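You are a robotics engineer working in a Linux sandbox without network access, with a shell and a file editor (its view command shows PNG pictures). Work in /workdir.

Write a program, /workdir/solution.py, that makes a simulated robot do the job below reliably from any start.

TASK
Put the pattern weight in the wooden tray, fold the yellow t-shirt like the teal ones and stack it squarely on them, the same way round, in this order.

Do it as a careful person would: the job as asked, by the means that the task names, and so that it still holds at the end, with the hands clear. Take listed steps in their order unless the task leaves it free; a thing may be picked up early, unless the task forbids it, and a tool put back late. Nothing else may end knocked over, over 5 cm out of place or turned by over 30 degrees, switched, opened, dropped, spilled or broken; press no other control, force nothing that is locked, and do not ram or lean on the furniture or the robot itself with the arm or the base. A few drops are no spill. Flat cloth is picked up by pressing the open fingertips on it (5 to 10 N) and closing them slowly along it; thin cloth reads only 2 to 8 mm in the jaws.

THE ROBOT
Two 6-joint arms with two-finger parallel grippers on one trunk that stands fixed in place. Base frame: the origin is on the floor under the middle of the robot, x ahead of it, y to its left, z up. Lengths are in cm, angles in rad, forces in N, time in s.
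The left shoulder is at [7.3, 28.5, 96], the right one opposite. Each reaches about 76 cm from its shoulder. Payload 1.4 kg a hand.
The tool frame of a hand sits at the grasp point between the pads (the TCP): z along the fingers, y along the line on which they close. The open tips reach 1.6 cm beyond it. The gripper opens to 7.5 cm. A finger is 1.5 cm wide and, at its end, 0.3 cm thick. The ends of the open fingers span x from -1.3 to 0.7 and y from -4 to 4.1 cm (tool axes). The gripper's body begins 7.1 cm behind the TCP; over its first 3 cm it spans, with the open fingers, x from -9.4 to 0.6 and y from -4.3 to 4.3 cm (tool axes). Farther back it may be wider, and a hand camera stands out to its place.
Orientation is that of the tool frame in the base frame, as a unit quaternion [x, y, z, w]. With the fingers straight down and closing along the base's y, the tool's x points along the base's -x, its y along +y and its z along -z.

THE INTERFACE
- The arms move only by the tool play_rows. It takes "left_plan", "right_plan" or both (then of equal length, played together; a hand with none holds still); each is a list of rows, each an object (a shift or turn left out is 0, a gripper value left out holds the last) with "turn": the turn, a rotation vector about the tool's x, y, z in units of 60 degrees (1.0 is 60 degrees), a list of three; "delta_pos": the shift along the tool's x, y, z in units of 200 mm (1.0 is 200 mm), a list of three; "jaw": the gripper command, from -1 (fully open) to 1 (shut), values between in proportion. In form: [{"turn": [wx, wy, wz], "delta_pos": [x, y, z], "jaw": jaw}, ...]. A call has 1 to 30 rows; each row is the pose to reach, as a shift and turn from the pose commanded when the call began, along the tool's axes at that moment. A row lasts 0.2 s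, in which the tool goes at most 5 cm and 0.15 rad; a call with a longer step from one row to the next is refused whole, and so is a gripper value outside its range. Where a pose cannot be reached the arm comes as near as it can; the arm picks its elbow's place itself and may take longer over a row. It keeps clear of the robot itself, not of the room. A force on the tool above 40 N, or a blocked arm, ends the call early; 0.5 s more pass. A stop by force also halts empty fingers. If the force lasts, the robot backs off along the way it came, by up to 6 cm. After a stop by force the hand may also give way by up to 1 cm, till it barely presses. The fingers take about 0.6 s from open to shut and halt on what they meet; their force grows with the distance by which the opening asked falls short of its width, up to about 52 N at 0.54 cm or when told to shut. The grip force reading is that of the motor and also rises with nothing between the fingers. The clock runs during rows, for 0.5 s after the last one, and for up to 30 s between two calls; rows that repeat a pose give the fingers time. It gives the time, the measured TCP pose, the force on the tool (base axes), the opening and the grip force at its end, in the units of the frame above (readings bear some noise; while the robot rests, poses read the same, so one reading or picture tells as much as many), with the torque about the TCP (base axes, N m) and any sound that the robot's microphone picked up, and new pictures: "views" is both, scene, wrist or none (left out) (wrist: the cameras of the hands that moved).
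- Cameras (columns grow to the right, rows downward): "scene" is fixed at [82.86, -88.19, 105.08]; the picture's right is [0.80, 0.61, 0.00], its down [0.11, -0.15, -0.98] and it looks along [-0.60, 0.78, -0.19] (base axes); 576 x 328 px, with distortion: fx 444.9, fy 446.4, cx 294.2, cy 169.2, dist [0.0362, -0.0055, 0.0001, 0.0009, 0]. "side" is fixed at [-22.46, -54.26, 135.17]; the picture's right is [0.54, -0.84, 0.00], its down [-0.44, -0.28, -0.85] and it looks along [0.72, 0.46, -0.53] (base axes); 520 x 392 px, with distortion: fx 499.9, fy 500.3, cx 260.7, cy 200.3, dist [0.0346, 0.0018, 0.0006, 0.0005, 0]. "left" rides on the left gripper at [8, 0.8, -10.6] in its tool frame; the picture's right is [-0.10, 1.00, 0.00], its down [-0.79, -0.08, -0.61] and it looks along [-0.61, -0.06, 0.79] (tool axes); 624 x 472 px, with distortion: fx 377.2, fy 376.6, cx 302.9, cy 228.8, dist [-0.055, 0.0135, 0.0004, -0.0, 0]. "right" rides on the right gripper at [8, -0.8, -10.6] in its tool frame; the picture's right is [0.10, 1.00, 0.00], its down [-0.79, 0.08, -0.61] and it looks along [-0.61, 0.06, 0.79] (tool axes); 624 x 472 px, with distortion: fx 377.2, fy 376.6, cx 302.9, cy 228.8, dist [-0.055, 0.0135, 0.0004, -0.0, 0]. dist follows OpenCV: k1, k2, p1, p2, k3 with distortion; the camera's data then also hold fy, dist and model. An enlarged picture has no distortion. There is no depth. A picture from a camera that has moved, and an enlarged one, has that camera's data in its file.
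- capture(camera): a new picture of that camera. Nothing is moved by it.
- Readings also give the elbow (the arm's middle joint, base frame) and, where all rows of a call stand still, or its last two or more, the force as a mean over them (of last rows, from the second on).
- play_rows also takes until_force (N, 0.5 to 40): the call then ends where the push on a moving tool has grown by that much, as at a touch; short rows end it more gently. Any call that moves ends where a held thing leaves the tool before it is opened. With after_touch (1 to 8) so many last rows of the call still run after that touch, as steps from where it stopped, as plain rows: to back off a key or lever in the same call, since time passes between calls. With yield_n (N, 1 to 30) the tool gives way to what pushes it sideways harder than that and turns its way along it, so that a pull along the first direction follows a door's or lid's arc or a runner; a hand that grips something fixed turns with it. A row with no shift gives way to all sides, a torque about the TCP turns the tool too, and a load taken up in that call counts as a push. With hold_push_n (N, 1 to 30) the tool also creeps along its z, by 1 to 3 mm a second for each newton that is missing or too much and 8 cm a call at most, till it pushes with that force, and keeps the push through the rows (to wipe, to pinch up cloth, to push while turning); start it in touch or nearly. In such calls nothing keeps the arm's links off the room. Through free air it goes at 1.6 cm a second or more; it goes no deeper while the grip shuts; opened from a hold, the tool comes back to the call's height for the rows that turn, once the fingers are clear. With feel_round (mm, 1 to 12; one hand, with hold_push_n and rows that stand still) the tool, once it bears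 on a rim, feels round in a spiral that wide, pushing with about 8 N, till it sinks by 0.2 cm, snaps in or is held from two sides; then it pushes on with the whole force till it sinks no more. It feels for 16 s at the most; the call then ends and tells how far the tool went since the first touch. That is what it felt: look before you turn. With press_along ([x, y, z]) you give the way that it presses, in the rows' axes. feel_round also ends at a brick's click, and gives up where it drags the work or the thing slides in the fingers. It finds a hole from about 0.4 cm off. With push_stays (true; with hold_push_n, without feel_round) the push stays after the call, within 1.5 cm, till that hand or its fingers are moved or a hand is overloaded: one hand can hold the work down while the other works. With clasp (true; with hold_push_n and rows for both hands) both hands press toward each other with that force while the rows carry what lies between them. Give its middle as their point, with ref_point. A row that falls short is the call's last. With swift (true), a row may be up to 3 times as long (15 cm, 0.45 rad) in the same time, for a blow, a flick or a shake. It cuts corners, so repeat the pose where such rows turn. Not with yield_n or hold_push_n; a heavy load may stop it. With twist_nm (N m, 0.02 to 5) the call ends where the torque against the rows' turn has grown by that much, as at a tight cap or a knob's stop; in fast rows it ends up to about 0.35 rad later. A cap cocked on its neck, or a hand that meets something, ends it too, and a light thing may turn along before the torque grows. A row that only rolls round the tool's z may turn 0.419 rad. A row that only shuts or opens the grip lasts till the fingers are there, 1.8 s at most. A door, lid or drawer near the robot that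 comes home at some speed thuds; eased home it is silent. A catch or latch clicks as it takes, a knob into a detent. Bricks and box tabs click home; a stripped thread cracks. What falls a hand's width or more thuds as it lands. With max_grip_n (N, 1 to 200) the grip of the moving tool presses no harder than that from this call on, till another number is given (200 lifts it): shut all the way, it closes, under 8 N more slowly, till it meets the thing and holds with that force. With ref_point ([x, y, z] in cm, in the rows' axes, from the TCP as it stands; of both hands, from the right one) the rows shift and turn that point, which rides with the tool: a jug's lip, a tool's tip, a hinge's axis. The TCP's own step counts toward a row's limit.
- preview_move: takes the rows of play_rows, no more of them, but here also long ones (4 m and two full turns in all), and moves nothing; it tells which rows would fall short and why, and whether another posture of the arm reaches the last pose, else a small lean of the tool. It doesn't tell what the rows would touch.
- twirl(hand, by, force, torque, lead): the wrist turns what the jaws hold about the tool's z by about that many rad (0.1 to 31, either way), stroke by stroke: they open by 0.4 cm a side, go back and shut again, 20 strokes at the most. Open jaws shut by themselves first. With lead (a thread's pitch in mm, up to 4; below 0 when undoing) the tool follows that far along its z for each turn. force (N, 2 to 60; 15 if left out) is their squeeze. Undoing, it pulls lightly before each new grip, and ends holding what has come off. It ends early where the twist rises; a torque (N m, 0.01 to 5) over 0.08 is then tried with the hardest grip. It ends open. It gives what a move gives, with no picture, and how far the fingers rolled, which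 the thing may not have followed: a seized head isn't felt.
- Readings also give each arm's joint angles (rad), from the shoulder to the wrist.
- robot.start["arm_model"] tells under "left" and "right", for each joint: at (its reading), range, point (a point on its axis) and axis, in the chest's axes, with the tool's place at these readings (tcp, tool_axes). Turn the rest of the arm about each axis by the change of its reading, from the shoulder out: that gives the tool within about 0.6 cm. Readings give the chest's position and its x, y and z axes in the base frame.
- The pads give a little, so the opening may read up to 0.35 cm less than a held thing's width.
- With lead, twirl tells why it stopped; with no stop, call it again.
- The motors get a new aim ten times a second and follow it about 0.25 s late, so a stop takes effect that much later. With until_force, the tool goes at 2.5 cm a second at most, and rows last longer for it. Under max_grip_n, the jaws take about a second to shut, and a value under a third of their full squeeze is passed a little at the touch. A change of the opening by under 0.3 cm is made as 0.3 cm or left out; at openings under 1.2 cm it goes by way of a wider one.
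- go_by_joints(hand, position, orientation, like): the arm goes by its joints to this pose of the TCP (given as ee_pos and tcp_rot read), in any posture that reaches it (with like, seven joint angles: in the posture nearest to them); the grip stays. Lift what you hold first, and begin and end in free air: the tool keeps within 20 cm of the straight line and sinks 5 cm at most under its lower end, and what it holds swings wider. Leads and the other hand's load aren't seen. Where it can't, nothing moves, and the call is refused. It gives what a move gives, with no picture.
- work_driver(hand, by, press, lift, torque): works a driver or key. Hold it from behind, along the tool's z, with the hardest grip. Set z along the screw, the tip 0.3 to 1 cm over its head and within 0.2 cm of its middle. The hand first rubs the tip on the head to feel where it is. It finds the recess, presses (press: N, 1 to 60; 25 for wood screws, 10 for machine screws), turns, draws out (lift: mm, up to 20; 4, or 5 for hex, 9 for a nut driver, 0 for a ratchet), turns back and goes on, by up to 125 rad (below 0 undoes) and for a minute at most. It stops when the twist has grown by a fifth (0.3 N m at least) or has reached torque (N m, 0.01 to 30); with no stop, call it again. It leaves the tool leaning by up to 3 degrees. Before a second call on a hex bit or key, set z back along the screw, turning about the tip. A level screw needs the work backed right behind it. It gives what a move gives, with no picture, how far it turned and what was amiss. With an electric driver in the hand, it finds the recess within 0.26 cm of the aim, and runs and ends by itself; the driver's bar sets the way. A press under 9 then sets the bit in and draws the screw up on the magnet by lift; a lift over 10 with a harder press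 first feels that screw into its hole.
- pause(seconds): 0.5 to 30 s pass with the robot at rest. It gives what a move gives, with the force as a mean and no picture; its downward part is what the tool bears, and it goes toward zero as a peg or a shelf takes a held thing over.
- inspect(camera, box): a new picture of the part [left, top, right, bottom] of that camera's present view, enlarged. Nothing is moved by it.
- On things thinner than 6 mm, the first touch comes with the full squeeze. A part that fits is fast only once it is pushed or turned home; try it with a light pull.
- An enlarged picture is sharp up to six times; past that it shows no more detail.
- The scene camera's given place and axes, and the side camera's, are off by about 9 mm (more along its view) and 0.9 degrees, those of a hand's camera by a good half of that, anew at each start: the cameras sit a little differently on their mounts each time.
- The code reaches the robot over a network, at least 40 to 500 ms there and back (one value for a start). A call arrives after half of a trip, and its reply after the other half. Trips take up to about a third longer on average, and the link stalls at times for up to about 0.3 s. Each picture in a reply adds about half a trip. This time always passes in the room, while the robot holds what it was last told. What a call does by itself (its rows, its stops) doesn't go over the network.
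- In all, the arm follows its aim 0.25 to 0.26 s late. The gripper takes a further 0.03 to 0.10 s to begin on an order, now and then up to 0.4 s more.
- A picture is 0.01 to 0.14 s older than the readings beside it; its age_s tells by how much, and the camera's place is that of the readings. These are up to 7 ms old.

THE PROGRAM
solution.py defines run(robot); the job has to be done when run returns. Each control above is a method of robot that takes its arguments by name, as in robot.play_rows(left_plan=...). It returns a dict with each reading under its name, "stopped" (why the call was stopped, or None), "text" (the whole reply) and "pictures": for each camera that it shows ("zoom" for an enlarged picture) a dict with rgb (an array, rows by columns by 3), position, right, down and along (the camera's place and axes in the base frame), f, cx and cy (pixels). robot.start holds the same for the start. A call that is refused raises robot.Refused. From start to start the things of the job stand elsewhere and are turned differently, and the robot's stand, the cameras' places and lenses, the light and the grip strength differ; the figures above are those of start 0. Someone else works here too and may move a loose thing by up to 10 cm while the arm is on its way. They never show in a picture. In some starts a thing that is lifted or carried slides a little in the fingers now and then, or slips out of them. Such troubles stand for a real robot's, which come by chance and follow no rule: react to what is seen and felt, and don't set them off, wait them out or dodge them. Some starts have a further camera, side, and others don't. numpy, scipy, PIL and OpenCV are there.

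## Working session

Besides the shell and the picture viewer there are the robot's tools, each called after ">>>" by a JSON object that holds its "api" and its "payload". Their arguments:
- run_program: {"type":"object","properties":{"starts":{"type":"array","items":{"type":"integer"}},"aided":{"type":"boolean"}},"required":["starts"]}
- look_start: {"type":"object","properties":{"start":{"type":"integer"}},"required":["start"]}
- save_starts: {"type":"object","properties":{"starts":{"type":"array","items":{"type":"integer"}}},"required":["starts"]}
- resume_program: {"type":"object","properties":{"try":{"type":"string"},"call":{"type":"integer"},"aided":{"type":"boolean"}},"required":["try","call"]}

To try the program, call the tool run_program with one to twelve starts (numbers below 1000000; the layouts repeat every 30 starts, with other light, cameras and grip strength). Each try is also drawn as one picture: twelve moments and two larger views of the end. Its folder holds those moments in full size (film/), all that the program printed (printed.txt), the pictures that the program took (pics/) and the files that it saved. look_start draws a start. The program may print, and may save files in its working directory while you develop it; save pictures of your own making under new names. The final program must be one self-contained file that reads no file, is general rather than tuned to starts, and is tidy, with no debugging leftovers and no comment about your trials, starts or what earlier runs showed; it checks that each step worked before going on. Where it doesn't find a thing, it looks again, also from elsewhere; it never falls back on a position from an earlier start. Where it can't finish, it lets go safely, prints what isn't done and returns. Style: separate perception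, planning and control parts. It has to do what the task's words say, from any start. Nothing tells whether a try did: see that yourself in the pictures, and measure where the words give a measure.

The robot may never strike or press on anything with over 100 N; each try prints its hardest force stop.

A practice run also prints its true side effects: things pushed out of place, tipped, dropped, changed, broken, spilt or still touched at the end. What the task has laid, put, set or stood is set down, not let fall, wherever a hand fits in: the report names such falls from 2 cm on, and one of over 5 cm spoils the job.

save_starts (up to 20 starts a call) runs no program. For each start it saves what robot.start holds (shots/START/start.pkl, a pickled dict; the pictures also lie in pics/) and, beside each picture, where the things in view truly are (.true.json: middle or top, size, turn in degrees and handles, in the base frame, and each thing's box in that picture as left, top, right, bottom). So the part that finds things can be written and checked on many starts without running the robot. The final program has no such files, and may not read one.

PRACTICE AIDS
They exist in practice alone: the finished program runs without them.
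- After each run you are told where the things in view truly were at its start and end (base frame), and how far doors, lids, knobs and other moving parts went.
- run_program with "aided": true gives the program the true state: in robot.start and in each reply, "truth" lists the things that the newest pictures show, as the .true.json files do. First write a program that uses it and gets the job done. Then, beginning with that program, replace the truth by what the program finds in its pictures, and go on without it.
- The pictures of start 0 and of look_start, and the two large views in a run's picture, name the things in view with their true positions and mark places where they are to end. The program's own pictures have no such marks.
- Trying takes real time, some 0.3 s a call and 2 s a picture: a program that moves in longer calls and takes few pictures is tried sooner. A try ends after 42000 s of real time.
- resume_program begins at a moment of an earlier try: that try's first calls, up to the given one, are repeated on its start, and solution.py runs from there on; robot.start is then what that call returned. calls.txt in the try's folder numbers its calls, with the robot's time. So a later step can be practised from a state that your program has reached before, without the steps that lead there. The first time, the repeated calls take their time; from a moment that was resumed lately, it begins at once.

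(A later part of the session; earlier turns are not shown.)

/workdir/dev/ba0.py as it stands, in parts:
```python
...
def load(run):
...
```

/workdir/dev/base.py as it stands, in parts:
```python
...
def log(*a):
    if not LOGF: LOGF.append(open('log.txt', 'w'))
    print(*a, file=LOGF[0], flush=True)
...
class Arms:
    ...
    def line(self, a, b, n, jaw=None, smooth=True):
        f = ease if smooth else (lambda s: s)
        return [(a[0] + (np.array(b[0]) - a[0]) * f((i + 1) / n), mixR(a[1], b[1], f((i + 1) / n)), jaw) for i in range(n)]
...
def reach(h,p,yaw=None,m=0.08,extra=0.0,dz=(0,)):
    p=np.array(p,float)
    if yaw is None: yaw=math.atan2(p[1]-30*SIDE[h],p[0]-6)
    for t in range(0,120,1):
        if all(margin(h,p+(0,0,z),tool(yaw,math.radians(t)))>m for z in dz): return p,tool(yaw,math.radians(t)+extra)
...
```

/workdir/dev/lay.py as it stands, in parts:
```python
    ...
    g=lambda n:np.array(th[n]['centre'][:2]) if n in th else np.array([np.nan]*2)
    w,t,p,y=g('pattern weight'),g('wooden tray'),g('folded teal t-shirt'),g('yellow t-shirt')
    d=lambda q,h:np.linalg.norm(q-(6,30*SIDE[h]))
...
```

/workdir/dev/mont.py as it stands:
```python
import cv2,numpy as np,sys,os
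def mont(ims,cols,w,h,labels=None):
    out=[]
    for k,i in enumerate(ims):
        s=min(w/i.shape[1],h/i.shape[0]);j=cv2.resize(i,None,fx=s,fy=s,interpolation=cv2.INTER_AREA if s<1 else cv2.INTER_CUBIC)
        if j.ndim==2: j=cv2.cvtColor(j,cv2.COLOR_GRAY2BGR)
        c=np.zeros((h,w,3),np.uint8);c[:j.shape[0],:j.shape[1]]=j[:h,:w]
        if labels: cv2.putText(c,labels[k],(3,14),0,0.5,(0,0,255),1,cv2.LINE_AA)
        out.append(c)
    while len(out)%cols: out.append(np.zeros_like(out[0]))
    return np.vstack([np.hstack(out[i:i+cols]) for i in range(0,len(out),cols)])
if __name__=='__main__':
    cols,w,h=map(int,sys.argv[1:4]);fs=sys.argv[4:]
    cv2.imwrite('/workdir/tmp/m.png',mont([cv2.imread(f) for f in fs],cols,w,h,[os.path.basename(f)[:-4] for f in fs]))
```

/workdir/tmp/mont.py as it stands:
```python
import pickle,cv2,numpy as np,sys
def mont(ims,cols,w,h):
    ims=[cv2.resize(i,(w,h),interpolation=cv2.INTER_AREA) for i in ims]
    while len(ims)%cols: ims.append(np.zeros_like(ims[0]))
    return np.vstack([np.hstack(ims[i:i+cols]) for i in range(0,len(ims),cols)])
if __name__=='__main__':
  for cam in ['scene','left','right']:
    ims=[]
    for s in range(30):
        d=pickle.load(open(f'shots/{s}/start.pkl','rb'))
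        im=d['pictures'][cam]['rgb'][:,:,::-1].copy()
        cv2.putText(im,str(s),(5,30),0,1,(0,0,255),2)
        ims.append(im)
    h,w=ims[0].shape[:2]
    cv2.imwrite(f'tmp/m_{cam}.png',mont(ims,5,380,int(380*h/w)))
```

View /workdir/tmp/m.png

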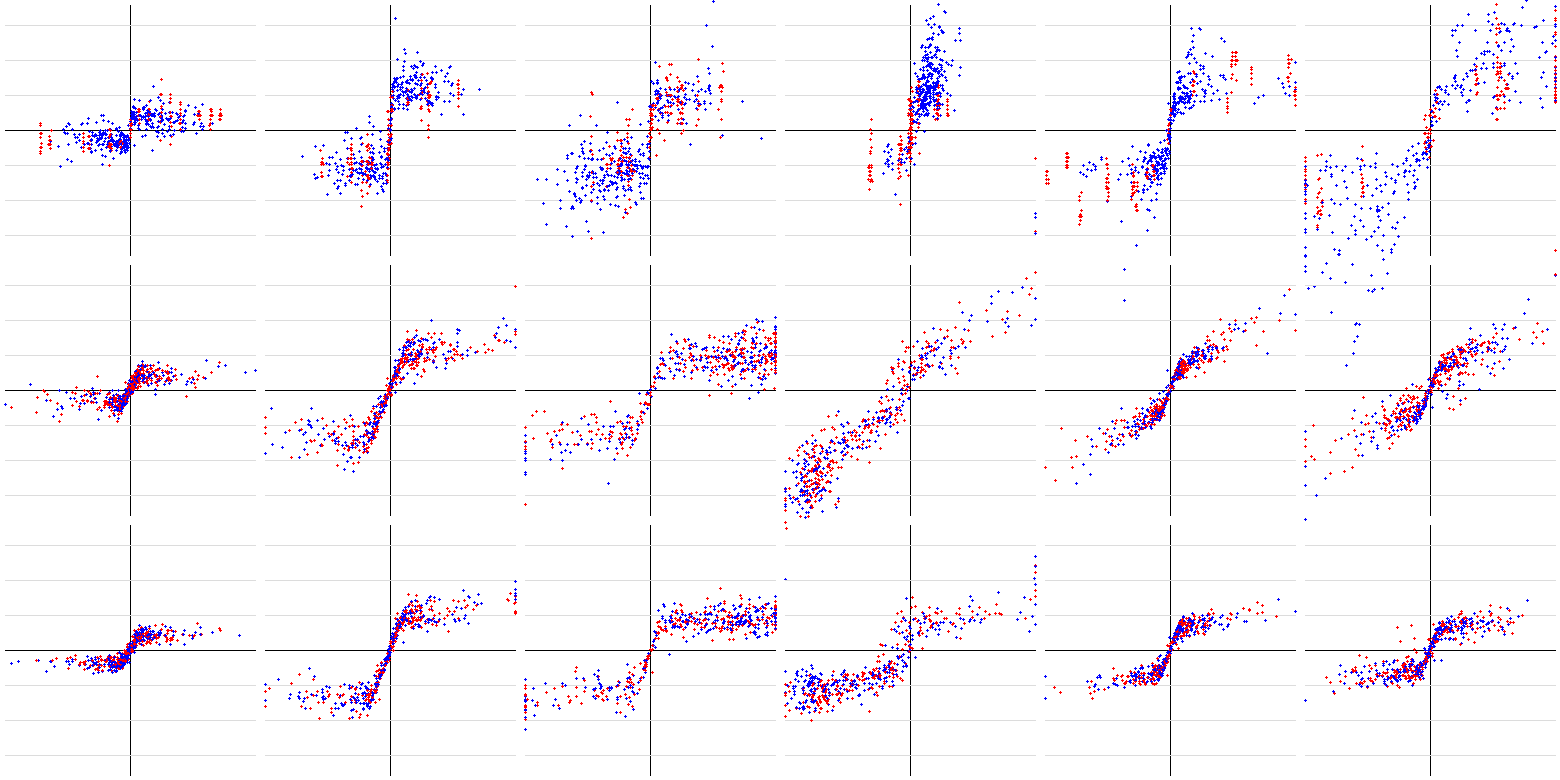

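```bash
mkdir -p /workdir/dev/src; cd /workdir/dev/src; cat > a_head.py <<'E'
"""Put the pattern weight in its tray, fold the yellow t-shirt and stack it on the teal ones.

Parts: geometry, perception (calibration, table map, things, shirt), planning, control and the job.
Lengths are in cm, angles in rad, and places in the robot's base frame.
"""
import itertools
import math
from dataclasses import dataclass

import cv2
import numpy as np
from scipy import ndimage, optimize
from scipy.spatial.transform import Rotation

HANDS = ('left', 'right')
SIDE = {'left': 1.0, 'right': -1.0}
TABLE_Z = 74.0
UP = np.array([0.0, 0.0, 1.0])
E
cat > b_kin.py <<'E'


# ======================================================================================
# Geometry and arm kinematics
# ======================================================================================

SHOULDER = {hand: np.array([6.0, 30.0 * SIDE[hand], 96.0]) for hand in HANDS}
UPPER_ARM, FOREARM, WRIST = 26.4, (24.5, 6.0), 7.4
WRIST_TO_TCP = np.array([4.4, 0.0, 16.63])
JOINT_LOW = np.array([-2.58, -1.535, 0.035, -1.535, -1.535, -2.059])
JOINT_HIGH = np.array([2.58, 2.059, 3.054, 1.535, 1.535, 2.059])
TOOL_AT_ZERO = np.array([[0.0, 0.0, 1.0], [0.0, 1.0, 0.0], [-1.0, 0.0, 0.0]])
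TOOL_DOWN = np.diag([-1.0, 1.0, -1.0])
TIP_Z = 1.6
JAW_OPEN = 7.5


def rot_x(a):
    c, s = math.cos(a), math.sin(a)
    return np.array([[1, 0, 0], [0, c, -s], [0, s, c]])


def rot_y(a):
    c, s = math.cos(a), math.sin(a)
    return np.array([[c, 0, s], [0, 1, 0], [-s, 0, c]])


def rot_z(a):
    c, s = math.cos(a), math.sin(a)
    return np.array([[c, -s, 0], [s, c, 0], [0, 0, 1]])


def rot_vec(vector):
    return cv2.Rodrigues(np.asarray(vector, float))[0]


def turn_between(first, second):
    """The rotation vector from one orientation to another, in the axes of the first."""
    return Rotation.from_matrix(first.T @ second).as_rotvec()


def heading(angle):
    return np.array([math.cos(angle), math.sin(angle)])


def bearing(vector):
    return math.atan2(vector[1], vector[0])


def length(vector):
    return float(np.linalg.norm(vector))


def unit(vector):
    return np.asarray(vector, float) / max(length(vector), 1e-9)


def wrap(angle, period=2 * math.pi):
    return (angle + period / 2) % period - period / 2


def ease(s):
    return s * s * (3 - 2 * s)


def at_height(xy, height):
    """The point so far above the table."""
    return np.array([xy[0], xy[1], TABLE_Z + height])


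@dataclass
class Frame:
    """A place and a direction on the table; local x is ahead and local y to the left."""
    origin: np.ndarray
    angle: float

    def world(self, local):
        return self.origin + np.asarray(local, float) @ rot_z(self.angle)[:2, :2].T

    def local(self, world):
        return (np.asarray(world, float) - self.origin) @ rot_z(self.angle)[:2, :2]


def arm_points(hand, q):
    """Tool place and axes, and the shoulder, elbow, forearm end and wrist, at joint angles q."""
    base = rot_z(q[0])
    shoulder = SHOULDER[hand] + 2.0 * base[:, 0]
    elbow = shoulder + UPPER_ARM * (base @ rot_y(q[1]))[:, 2]
    forearm_end = elbow + base @ rot_y(q[1] + q[2] - math.pi / 2) @ (FOREARM[0], 0, FOREARM[1])
    pitched = base @ rot_y(q[1] + q[2] + q[3] - math.pi / 2)
    wrist = forearm_end + WRIST * pitched[:, 0]
    axes = pitched @ rot_z(q[4]) @ rot_x(q[5]) @ TOOL_AT_ZERO
    return wrist + axes @ WRIST_TO_TCP, axes, np.array([shoulder, elbow, forearm_end, wrist])


def forward(hand, q):
    return arm_points(hand, q)[:2]


def inverse(hand, place, axes):
    """Joint angles for a tool pose, or None where it is out of reach."""
    wrist = place - axes @ WRIST_TO_TCP - SHOULDER[hand]
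    azimuth = bearing(wrist)
    hand_turn = rot_z(-azimuth) @ axes @ TOOL_AT_ZERO.T
    pitch = math.atan2(-hand_turn[2, 0], hand_turn[0, 0])
    out = math.hypot(wrist[0], wrist[1]) - 2.0 - WRIST * math.cos(pitch)
    up = wrist[2] + WRIST * math.sin(pitch)
    forearm = math.hypot(*FOREARM)
    cosine = (out * out + up * up - UPPER_ARM ** 2 - forearm ** 2) / (2 * UPPER_ARM * forearm)
    if abs(cosine) > 1:
        return None
    bend = math.acos(cosine)
    lift = math.atan2(out, up) - math.atan2(forearm * math.sin(bend), UPPER_ARM + forearm * cosine)
    elbow = bend + bearing(FOREARM)
    return np.array([azimuth, lift, elbow, pitch - lift - elbow + math.pi / 2,
                     math.asin(min(1.0, max(-1.0, hand_turn[1, 0]))),
                     math.atan2(-hand_turn[1, 2], hand_turn[1, 1])])


def joint_margin(q):
    """How far the joints are from their limits and the elbow from being stretched."""
    if q is None:
        return -1.0
    return min((q - JOINT_LOW).min(), (JOINT_HIGH - q).min(), q[2] - bearing(FOREARM) - 0.25)


def read_joints(reply, hand):
    j, side = reply[hand + '_joint angles'], SIDE[hand]
    return np.array([-side * j[0], j[1], j[3], j[4], side * (j[5] - math.pi / 2), -side * j[6]])


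def arm_balls(hand, q):
    """Centres and radii of balls that cover the arm, its gripper and its camera."""
    place, axes, (shoulder, elbow, forearm_end, wrist) = arm_points(hand, q)
    links = np.vstack([np.linspace(shoulder, elbow, 5), np.linspace(elbow, forearm_end, 6)[1:], wrist])
    tool = np.array([[0, 0, -0.5], [-1.5, 0, -4], [-4.4, 0, -9], [-4.4, 5, -8], [-4.4, -5, -8], [2, 0, -12], [8, 0, -11]])
    radii = [5.0] * 10 + [4.5] + [1.8, 3.5, 5.0, 3.5, 3.5, 2.5, 3.0]
    return np.vstack([links, place + tool @ axes.T]), np.array(radii)


def arm_gap(q_left, q_right):
    """The free distance between the two arms."""
    (a, ra), (b, rb) = arm_balls('left', q_left), arm_balls('right', q_right)
    return float((np.linalg.norm(a[:, None] - b, axis=2) - ra[:, None] - rb).min())
E
cat > c_calib.py <<'E'


# ======================================================================================
# Perception: pictures and calibration
# ======================================================================================

class View:
    """A hand camera's picture, with the arm's state when it was taken."""

    def __init__(self, hand, picture, q, way):
        self.hand, self.q, self.way, self.rgb = hand, q, way, picture['rgb']
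        self.lens = np.array([[picture['f'], 0, picture['cx']],
                              [0, picture.get('fy', picture['f']), picture['cy']], [0, 0, 1.0]])
        self.dist = np.asarray(picture.get('dist', np.zeros(5)), float)
        place, axes = forward(hand, q)
        u, _, v = np.linalg.svd(np.stack([picture['right'], picture['down'], picture['along']], 1))
        self.mount = axes.T @ (picture['position'] - place), axes.T @ u @ v
        self.place, self.axes = np.asarray(picture['position'], float), u @ v

    def rays(self, pixels):
        """Directions of these pixels in the camera's own axes."""
        flat = cv2.undistortPoints(np.asarray(pixels, float).reshape(-1, 1, 2), self.lens, self.dist)
        return np.column_stack([flat.reshape(-1, 2), np.ones(len(flat))])

    def on_plane(self, pixels, height):
        """Where these pixels lie on a level plane so far above the table."""
        return meet_plane(self.place, self.rays(pixels) @ self.axes.T, height)

    def project(self, points):
        local = (np.asarray(points, float) - self.place) @ self.axes
        x, y = (np.clip(local[..., i] / np.maximum(local[..., 2], 1e-3), -1.5, 1.5) for i in (0, 1))
        k1, k2, p1, p2 = self.dist[:4]
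        r2 = x * x + y * y
        gain = 1 + k1 * r2 + k2 * r2 * r2
        column = x * gain + 2 * p1 * x * y + p2 * (r2 + 2 * x * x)
        row = y * gain + p1 * (r2 + 2 * y * y) + 2 * p2 * x * y
        return np.stack([self.lens[0, 2] + self.lens[0, 0] * column, self.lens[1, 2] + self.lens[1, 1] * row], -1)


def meet_plane(origins, directions, height):
    run = (TABLE_Z + height - origins[..., 2]) / np.minimum(directions[..., 2], -1e-3)
    return origins[..., :2] + run[..., None] * directions[..., :2]


class ArmModel:
    """How an arm and its camera truly stand, given what the motors read."""
    SPREAD = np.array([0.05] * 6 + [0.005] * 6 + [0.01] * 3 + [0.5] * 3 + [1.5] * 3)
    USUAL_PLAY = np.radians([0.15, 0.12, 0.03, 0.1, 0.25, 0.47])

    def __init__(self, hand, values=np.zeros(len(SPREAD))):
        self.hand = hand
        self.offset, play, turn, self.camera_shift, self.shift = np.split(values * self.SPREAD, [6, 12, 15, 18])
        self.play = self.USUAL_PLAY + play
        self.camera_turn = rot_vec(turn)

    def tool(self, q, way):
        place, axes = forward(self.hand, q + self.offset - self.play * way)
        return place + self.shift, axes

    def joints(self, place, axes):
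        """The readings at which the tool is truly at this pose, the gears' play aside."""
        q = inverse(self.hand, place - self.shift, axes)
        return None if q is None else q - self.offset

    def mount(self, view):
        return view.mount[0] + self.camera_shift, self.camera_turn @ view.mount[1]

    def camera(self, view):
        place, axes = self.tool(view.q, view.way)
        shift, turn = self.mount(view)
        return place + axes @ shift, axes @ turn

    def locate(self, view):
        view.place, view.axes = self.camera(view)
        return view


OPEN_TIPS = np.array([[0.25, -3.88, 1.6], [0.25, 3.88, 1.6]])


def find_gripper(views):
    """The pixels that the open gripper covers in all these views, and those of its two tips."""
    greys = [cv2.cvtColor(view.rgb, cv2.COLOR_RGB2GRAY).astype(np.float32) for view in views]
    usual = np.percentile([grey / np.percentile(grey, 75) for grey in greys], 70, axis=0)
    labels, _ = ndimage.label(ndimage.binary_opening(usual < 0.62))
    mask = np.isin(labels, [label for label in np.unique(labels[-1]) if label])
    middle = int(views[0].lens[0, 2])
    tips = []
    for first, half in ((0, mask[:, :middle]), (middle, mask[:, middle:])):
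        top = int(np.argmax(half.sum(1) >= 3))
        tips.append((first + np.nonzero(half[top:top + 3])[1].mean(), top))
    return mask, np.array(tips)


def match_views(views, grippers):
    """Matching features: the two views' numbers, both rays, and whether it looks like bare table."""
    sift = cv2.SIFT_create(nfeatures=2000, contrastThreshold=0.008)
    features = []
    for view in views:
        free = ~ndimage.binary_dilation(grippers[view.hand], iterations=8)
        keys, marks = sift.detectAndCompute(cv2.cvtColor(view.rgb, cv2.COLOR_RGB2GRAY), free.astype(np.uint8))
        pixels = np.array([key.pt for key in keys]) - 0.25
        colour = cv2.blur(view.rgb, (9, 9))[pixels[:, 1].astype(int), pixels[:, 0].astype(int)] + 8.0
        usual = np.median(view.rgb[free], axis=0) + 8.0
        bare = (np.ptp(np.log(colour / usual), axis=1) < 0.3) & (colour[:, 1] > 0.6 * usual[1])
        features.append((view.rays(pixels), np.sqrt(marks / marks.sum(1, keepdims=True)), bare,
                         view.on_plane(pixels, 1.0).astype(np.float32)))
    rng, found = np.random.default_rng(0), []
    for i, j in itertools.combinations(range(len(views)), 2):
        (rays_a, marks_a, bare_a, spots_a), (rays_b, marks_b, bare_b, spots_b) = features[i], features[j]
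        likeness = marks_a @ marks_b.T
        a, b = np.arange(len(likeness)), likeness.argmax(1)
        best = likeness[a, b]
        likeness[a, b] = 0
        good = (1 - best < 0.64 * (1 - likeness.max(1))) & (np.linalg.norm(spots_a - spots_b[b], axis=1) < 14)
        a, b = a[good], b[good]
        if len(a) < 12:
            continue
        _, inliers = cv2.findEssentialMat(rays_a[a, :2], rays_b[b, :2], np.eye(3), cv2.RANSAC, 0.999, 0.003)
        if inliers is None or inliers.sum() < 10:
            continue
        a, b = a[inliers.ravel() > 0], b[inliers.ravel() > 0]
        bare = bare_a[a] & bare_b[b]
        for group in (np.flatnonzero(bare), np.flatnonzero(~bare)):
            found += [(i, j, rays_a[a[k]], rays_b[b[k]], bare[k]) for k in rng.permutation(group)[:15]]
    return [np.array(column) for column in zip(*found)]


def calibrate(views):
    """Fit both arm models so that the views agree with each other, the table and the fingertips.

    Gives the models, the gripper masks and the typical misfit in pixels.
    """
    own = {hand: [view for view in views if view.hand == hand] for hand in HANDS}
    grippers, tips = {}, {}
    for hand in HANDS:
        grippers[hand], pixels = find_gripper(own[hand])
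        tips[hand] = own[hand][0].rays(pixels)[:, :2]
    first, second, rays_a, rays_b, bare = match_views(views, grippers)
    focal, matches = views[0].lens[0, 0], len(first) + bare.sum()

    def models_of(values):
        return {hand: ArmModel(hand, part) for hand, part in zip(HANDS, np.split(values, 2))}

    def misfits(values):
        models = models_of(values)
        places, axes = map(np.array, zip(*(models[view.hand].camera(view) for view in views)))
        a, b = np.einsum('nij,nj->ni', axes[first], rays_a), np.einsum('nij,nj->ni', axes[second], rays_b)
        base = places[second] - places[first]
        normal_a, normal_b = np.cross(base, a), np.cross(base, b)
        across = (normal_a * b).sum(1) / np.sqrt((normal_a ** 2 + normal_b ** 2).sum(1))
        apart = meet_plane(places[first], a, 0.0) - meet_plane(places[second], b, 0.0)
        along = (apart * base[:, :2]).sum(1) / np.linalg.norm(base[:, :2], axis=1) / 90.0
        fingers = []
        for hand in HANDS:
            shift, turn = models[hand].mount(own[hand][0])
            local = (OPEN_TIPS - shift) @ turn
            fingers.append((local[:, :2] / local[:, 2:] - tips[hand]).ravel())
        return np.concatenate([focal * across, focal * along[bare], focal * np.concatenate(fingers) / 1.5, values])

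    values = np.zeros(2 * len(ArmModel.SPREAD))
    for step in range(16):
        now = misfits(values)
        slopes = np.column_stack([(misfits(values + 1e-3 * e) - now) / 1e-3 for e in np.eye(len(values))])
        scale = max(1.0, 20 * 0.7 ** step)
        weights = np.ones(len(now))
        weights[:matches] = 0.1 / (scale ** 2 + now[:matches] ** 2)
        values -= np.linalg.solve(slopes.T @ (slopes * weights[:, None]), slopes.T @ (weights * now))
    return models_of(values), grippers, float(np.median(np.abs(misfits(values)[:len(first)])))
E
cd ..; cat > lib.py <<'E'
import glob as _g,pickle,time,json,sys,os
for _f in sorted(_g.glob('/workdir/dev/src/*.py')): exec(compile(open(_f).read(),_f,'exec'))
np.set_printoptions(precision=2,suppress=True,linewidth=170)
from mont import mont
def save(im,n='m'): cv2.imwrite(f'/workdir/tmp/{n}.png',im)
E
cat > c1.py <<'E'
from lib import *
import glob
def old_views(run):
    L=pickle.load(open(run+'/log.pkl','rb'));V=[];prev={};way={h:np.zeros(6) for h in HANDS};T={}
    for tag,r in L:
        for h in HANDS:
            q=read_joints(r,h)
            if h in prev: way[h]=np.clip(way[h]+(q-prev[h])/0.01,-1,1)
            prev[h]=q
            if tag=='pose':
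                V.append(View(h,r['pictures'][h],q,way[h]))
                for t in r['truth']:
                    if 'centre' in t: T[t['name']+('0' if 'teal' in t['name'] and t['centre'][2]<76 else '')]=t
    return V,T
if __name__=='__main__':
  for run in sorted(glob.glob('../runs/007_*')):
    V,T=old_views(run);t=time.time()
    M,G,e=calibrate(V)
    f=match_views(V,G)
    print(run[-8:],'%.2f'%e,len(f[0]),f[4].sum(),'%.0fs'%(time.time()-t))
    for h in HANDS: print('    ',np.degrees(M[h].offset).round(1),np.degrees(M[h].play).round(1),M[h].camera_shift,M[h].shift)
    pickle.dump(({h:M[h].__dict__ for h in HANDS},G),open('../tmp/cal_'+run[8:]+'.pkl','wb'))
E
python3 c1.py
```

```text
7_start0 0.60 1321 537 6s
     [ 0.5 -0.3  1.3  1.3 -1.5  1.5] [0.  0.2 0.  0.2 0.4 0.6] [-0.32  0.03  0.51] [ 0.57  0.08 -0.63]
     [ 1.7 -0.3  2.  -3.8 -0.7  1.8] [ 0.2 -0.1  0.1  0.1  0.2  0.3] [-0.34 -0.49 -0.46] [-0.57 -0.08  0.16]
7_start1 0.51 1259 364 6s
     [ 0.6 -0.3  0.7  1.3 -0.8  0.3] [0.1 0.1 0.1 0.1 0.3 0.5] [-0.37 -0.34 -0.25] [ 0.41  0.   -0.93]
     [ 1.  -0.2  0.9 -2.7  1.8 -4.7] [ 0.2 -0.1  0.2  0.3  0.2  0.3] [-0.42 -0.05 -0.21] [-0.41 -0.   -0.59]
_start17 0.96 1933 982 7s
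     [-0.6 -0.5 -0.8  2.2 -0.2 -0. ] [0.1 0.2 0.  0.2 0.7 1. ] [-0.33  0.04  0.18] [-0.26 -0.24 -1.32]
     [-0.4 -0.7  3.2  1.7  0.   1.7] [ 0.3 -0.1  0.3 -0.   0.5  0.5] [ 0.74  0.1  -0.72] [0.26 0.25 0.21]
_start18 0.63 1449 660 6s
     [-0.3 -0.1  0.5  1.5  1.1 -1.6] [0.  0.2 0.1 0.2 0.4 0.7] [ 0.07  0.13 -0.29] [ 0.04 -0.41 -0.62]
     [ 0.5 -0.4  1.5 -0.1  0.5 -4.4] [ 0.2 -0.   0.1  0.2  0.4  0.3] [ 0.1  -0.09 -0.88] [-0.04  0.41 -0.25]
_start23 1.20 1160 521 7s
     [ 0.3 -0.6  2.7 -2.9 -0.9  1.5] [0.4 0.1 0.1 0.4 0.5 0.8] [-0.35  0.17  0.06] [ 0.22 -0.74 -0.08]
     [ 0.6 -0.1 -0.   0.2 -1.3 -1.2] [ 0.3 -0.1  0.1  0.2  0.6  0.6] [0.5  0.17 0.3 ] [-0.22  0.74 -0.88]
_start27 0.80 2152 1075 5s
     [ 0.5 -0.8  1.   2.1 -0.6 -3.5] [ 0.3 -0.  -0.1  0.2  0.6  0.8] [-0.29 -0.68  0.61] [ 0.57 -0.26 -1.52]
     [ 1.7 -0.8  3.7 -3.9 -1.8  0.7] [0.3 0.  0.3 0.1 0.6 0.6] [-0.34 -0.54  0.3 ] [-0.57  0.26  0.43]
_start28 1.49 1207 466 6s
     [-0.  -1.   1.6  0.3  1.  -1.3] [ 0.  -0.2 -0.1  0.2  0.5  0.8] [-0.45 -0.32 -0.36] [ 0.33 -0.57 -0.79]
     [ 1.3 -1.   3.9 -3.1 -1.  -1.3] [ 0.3 -0.2  0.3  0.   0.7  0.8] [-0.18  0.18  0.62] [-0.33  0.57  0.22]
_start29 0.62 1279 579 6s
     [ 0.7 -0.4  0.4  2.4 -2.4 -2.4] [0.1 0.  0.  0.3 0.3 0.2] [-0.53 -0.76  1.08] [ 0.48 -0.21 -1.14]
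     [ 1.1 -0.7  1.2 -1.2 -1.8 -1.5] [ 0.2 -0.1  0.   0.2  0.2  0.3] [-0.03 -0.64  0.31] [-0.48  0.21 -0.32]
7_start4 0.75 1066 528 7s
     [-1.4 -0.4  0.7  0.9  1.3 -2.5] [ 0.2  0.1 -0.   0.4  0.3  0.3] [ 0.21 -0.03 -0.23] [-0.33 -0.14 -0.46]
     [ 0.2 -0.4  1.8  2.2 -1.   0.9] [0.3 0.1 0.1 0.1 0.3 0.3] [-0.98 -0.19  0.55] [ 0.33  0.13 -0.36]
7_start6 0.54 1856 808 6s
     [-1.5  0.3  0.   2.4  2.7  0.8] [ 0.1  0.  -0.   0.1  0.3  0.6] [-0.08  0.62 -0.53] [-0.47 -0.04 -0.19]
     [-0.3  0.2  1.6  4.5  0.3  2.9] [ 0.2 -0.   0.  -0.   0.2  0.2] [-0.41 -0.22 -0.08] [0.47 0.05 0.17]
7_start7 0.65 980 142 7s
     [ 0.3 -0.8  1.8  0.5  1.8  0.4] [ 0.2 -0.   0.1  0.2  0.3  0.3] [-0.64  0.    0.36] [ 0.11 -0.35 -0.8 ]
     [ 0.1  0.1  0.7 -0.8  2.1  0.1] [ 0.3 -0.1  0.2 -0.   0.1  0.2] [ 0.71 -0.18  0.11] [-0.11  0.35 -0.97]
7_start9 0.73 998 191 5s
     [-0.1  0.6 -0.4 -3.7  2.1  1.7] [-0.1 -0.   0.   0.2  0.3  0.6] [ 0.04 -0.07 -0.75] [ 0.02 -0.22  0.68]
     [ 0.2 -0.   0.2 -5.2  1.   0.3] [ 0.2 -0.1  0.   0.   0.1  0.2] [-0.19  0.18  0.34] [-0.02  0.22 -0.  ]
```

```bash
cd /workdir/dev; cat > c2.py <<'E'
from c1 import *
def load(run):
    V,T=old_views(run);d,G=pickle.load(open('../tmp/cal_'+run[8:]+'.pkl','rb'));M={}
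    for h in HANDS: M[h]=ArmModel(h);M[h].__dict__.update(d[h])
    for v in V: M[v.hand].locate(v)
    return V,T,M,G
if __name__=='__main__':
  ims=[];lab=[]
  for run in sorted(glob.glob('../runs/007_*')):
    V,T,M,G=load(run);s=3
    X,Y=np.meshgrid(np.arange(105,0,-1/s),np.arange(80,-92,-1/s),indexing='ij');P=np.stack([X,Y,X*0+74.3],-1)
    S=[]
    for v in V:
        uv=v.project(P).astype(np.float32);free=~ndimage.binary_dilation(G[v.hand],iterations=6)
        im=v.rgb.astype(np.float32);w=np.median([np.median(u.rgb[:150].reshape(-1,3),0) for u in V if u.hand==v.hand],0)
        o=cv2.remap(im/w*180,uv[...,0],uv[...,1],cv2.INTER_LINEAR);ok=cv2.remap(free.astype(np.uint8),uv[...,0],uv[...,1],cv2.INTER_NEAREST)>0
        ok&=(v.place[2]-74)/np.linalg.norm(P-v.place,axis=-1)>0.5
        o[~ok]=np.nan;S.append(o)
    o=np.nan_to_num(np.nanmedian(S,0)).clip(0,255).astype(np.uint8)[:,:,::-1].copy()
    for t in T.values(): cv2.circle(o,(int((80-t['centre'][1])*s),int((105-t['centre'][0])*s)),2,(255,0,0),-1)
    ims.append(o);lab.append(run[-8:])
  save(mont(ims,3,516,315,lab))
E
python3 c2.py 2>/dev/null
```

```text
(no output)
```

View /workdir/tmp/m.png

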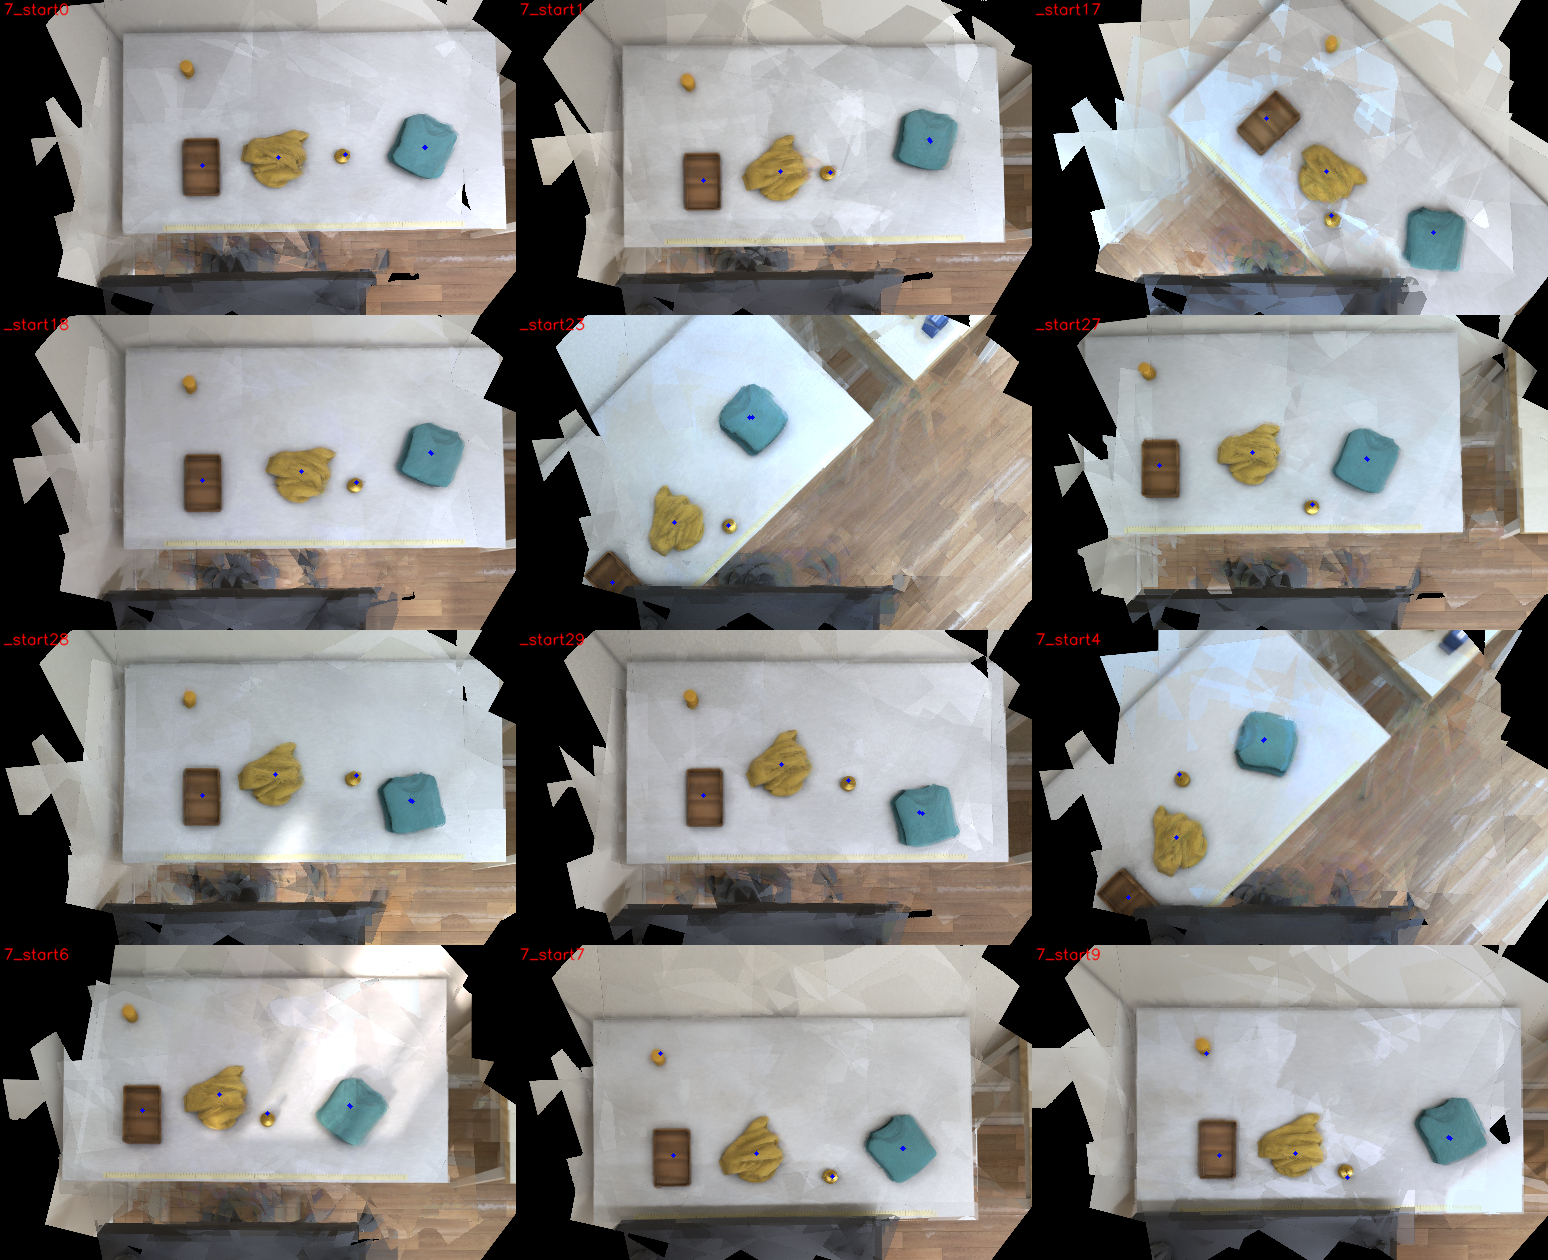

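```bash
cd /workdir/dev; cat > c3.py <<'E'
from c2 import *
def chroma(rgb):
    l=np.log(rgb.astype(np.float32)+8);return np.stack([l[...,0]-l[...,1],l[...,1]-l[...,2],l[...,1]],-1)
im=np.full((800,1500,3),255,np.uint8);rng=np.random.default_rng(0)
for run in sorted(glob.glob('../runs/007_*')):
    V,T,M,G=load(run);tr=T['wooden tray'];F=Frame(np.array(tr['centre'][:2]),math.radians(tr['yaw']+90 if abs(tr['yaw']+90)<50 else 0))
    out=[]
    for h in HANDS:
        c=np.vstack([chroma(v.rgb[::4,::4])[~G[h][::4,::4]&(v.rgb[::4,::4].max(2)<250)&(v.rgb[::4,::4,1]>90)] for v in V if v.hand==h])
        H,e0,e1=np.histogram2d(c[:,0],c[:,1],bins=80,range=[[-.4,.6],[-.4,.6]]);i,j=np.unravel_index(ndimage.gaussian_filter(H,1.5).argmax(),H.shape)
        w=np.array([e0[i]+0.006,e1[j]+0.006,0]);w[2]=np.median(c[np.abs(c[:,:2]-w[:2]).max(1)<0.04,2]);out.append(w)
        cl={'table':(F.world(rng.uniform((22,-80),(42,-8),(60,2))),0,(128,128,128)),'tape':(F.world(rng.uniform((-21,-70),(-19.5,0),(10,2))),0,(255,0,255)),'floor':(F.world(rng.uniform((-32,-95),(-27,-70),(10,2))),0,(0,0,0))}
        for n,r,z,col in(('yellow t-shirt',5,4,(0,200,255)),('pattern weight',1,1.5,(0,0,255)),('beeswax',.6,1.8,(0,160,0)),('wooden tray',3.5,.5,(20,70,140)),('folded teal t-shirt',5,4,(200,200,0))):
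            if n in T: cl[n]=(T[n]['centre'][:2]+rng.uniform(-r,r,(12,2)),z,col)
        for v in V:
            if v.hand!=h: continue
            ch=chroma(cv2.blur(v.rgb,(3,3)))-w;free=~ndimage.binary_dilation(G[h],iterations=8)
            for n,(p,z,col) in cl.items():
                for u in v.project(np.c_[p,np.full(len(p),74+z)]).astype(int):
                    if 0<u[0]<624 and 0<u[1]<472 and free[u[1],u[0]]:
                        a=ch[u[1],u[0]];cv2.circle(im,(int(450+a[0]*350),int(650-a[1]*380)),1,col,-1);cv2.circle(im,(int(1300+a[2]*250),int(650-a[1]*380)),1,col,-1)
    print(run[-8:],np.array(out).ravel())
for k in np.arange(-1,1.7,0.2): cv2.line(im,(0,int(650-k*380)),(1500,int(650-k*380)),(220,220,220));cv2.putText(im,'%.1f'%k,(5,int(650-k*380)),0,.4,(0,0,0));cv2.putText(im,'%.1f'%k,(int(440+k*350),790),0,.4,(0,0,0));cv2.putText(im,'%.1f'%(k-0.8),(int(1290+(k-.8)*250),770),0,.4,(0,0,0))
save(im)
E
python3 c3.py
```

```text
7_start0 [0.03 0.07 5.1  0.06 0.06 5.24]
7_start1 [0.12 0.16 5.15 0.09 0.12 5.1 ]
_start17 [0.09 0.14 5.24 0.08 0.13 5.12]
_start18 [0.07 0.16 5.1  0.08 0.14 5.14]
_start23 [-0.02  0.04  5.14  0.04  0.07  5.21]
_start27 [0.08 0.17 5.15 0.09 0.16 5.18]
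_start28 [0.07 0.11 5.02 0.04 0.11 5.08]
_start29 [0.02 0.07 5.14 0.02 0.07 5.15]
7_start4 [0.01 0.08 5.17 0.02 0.07 5.44]
7_start6 [0.07 0.11 5.2  0.07 0.16 5.2 ]
7_start7 [0.07 0.08 5.25 0.03 0.07 5.1 ]
7_start9 [0.06 0.14 5.18 0.11 0.17 5.25]
```

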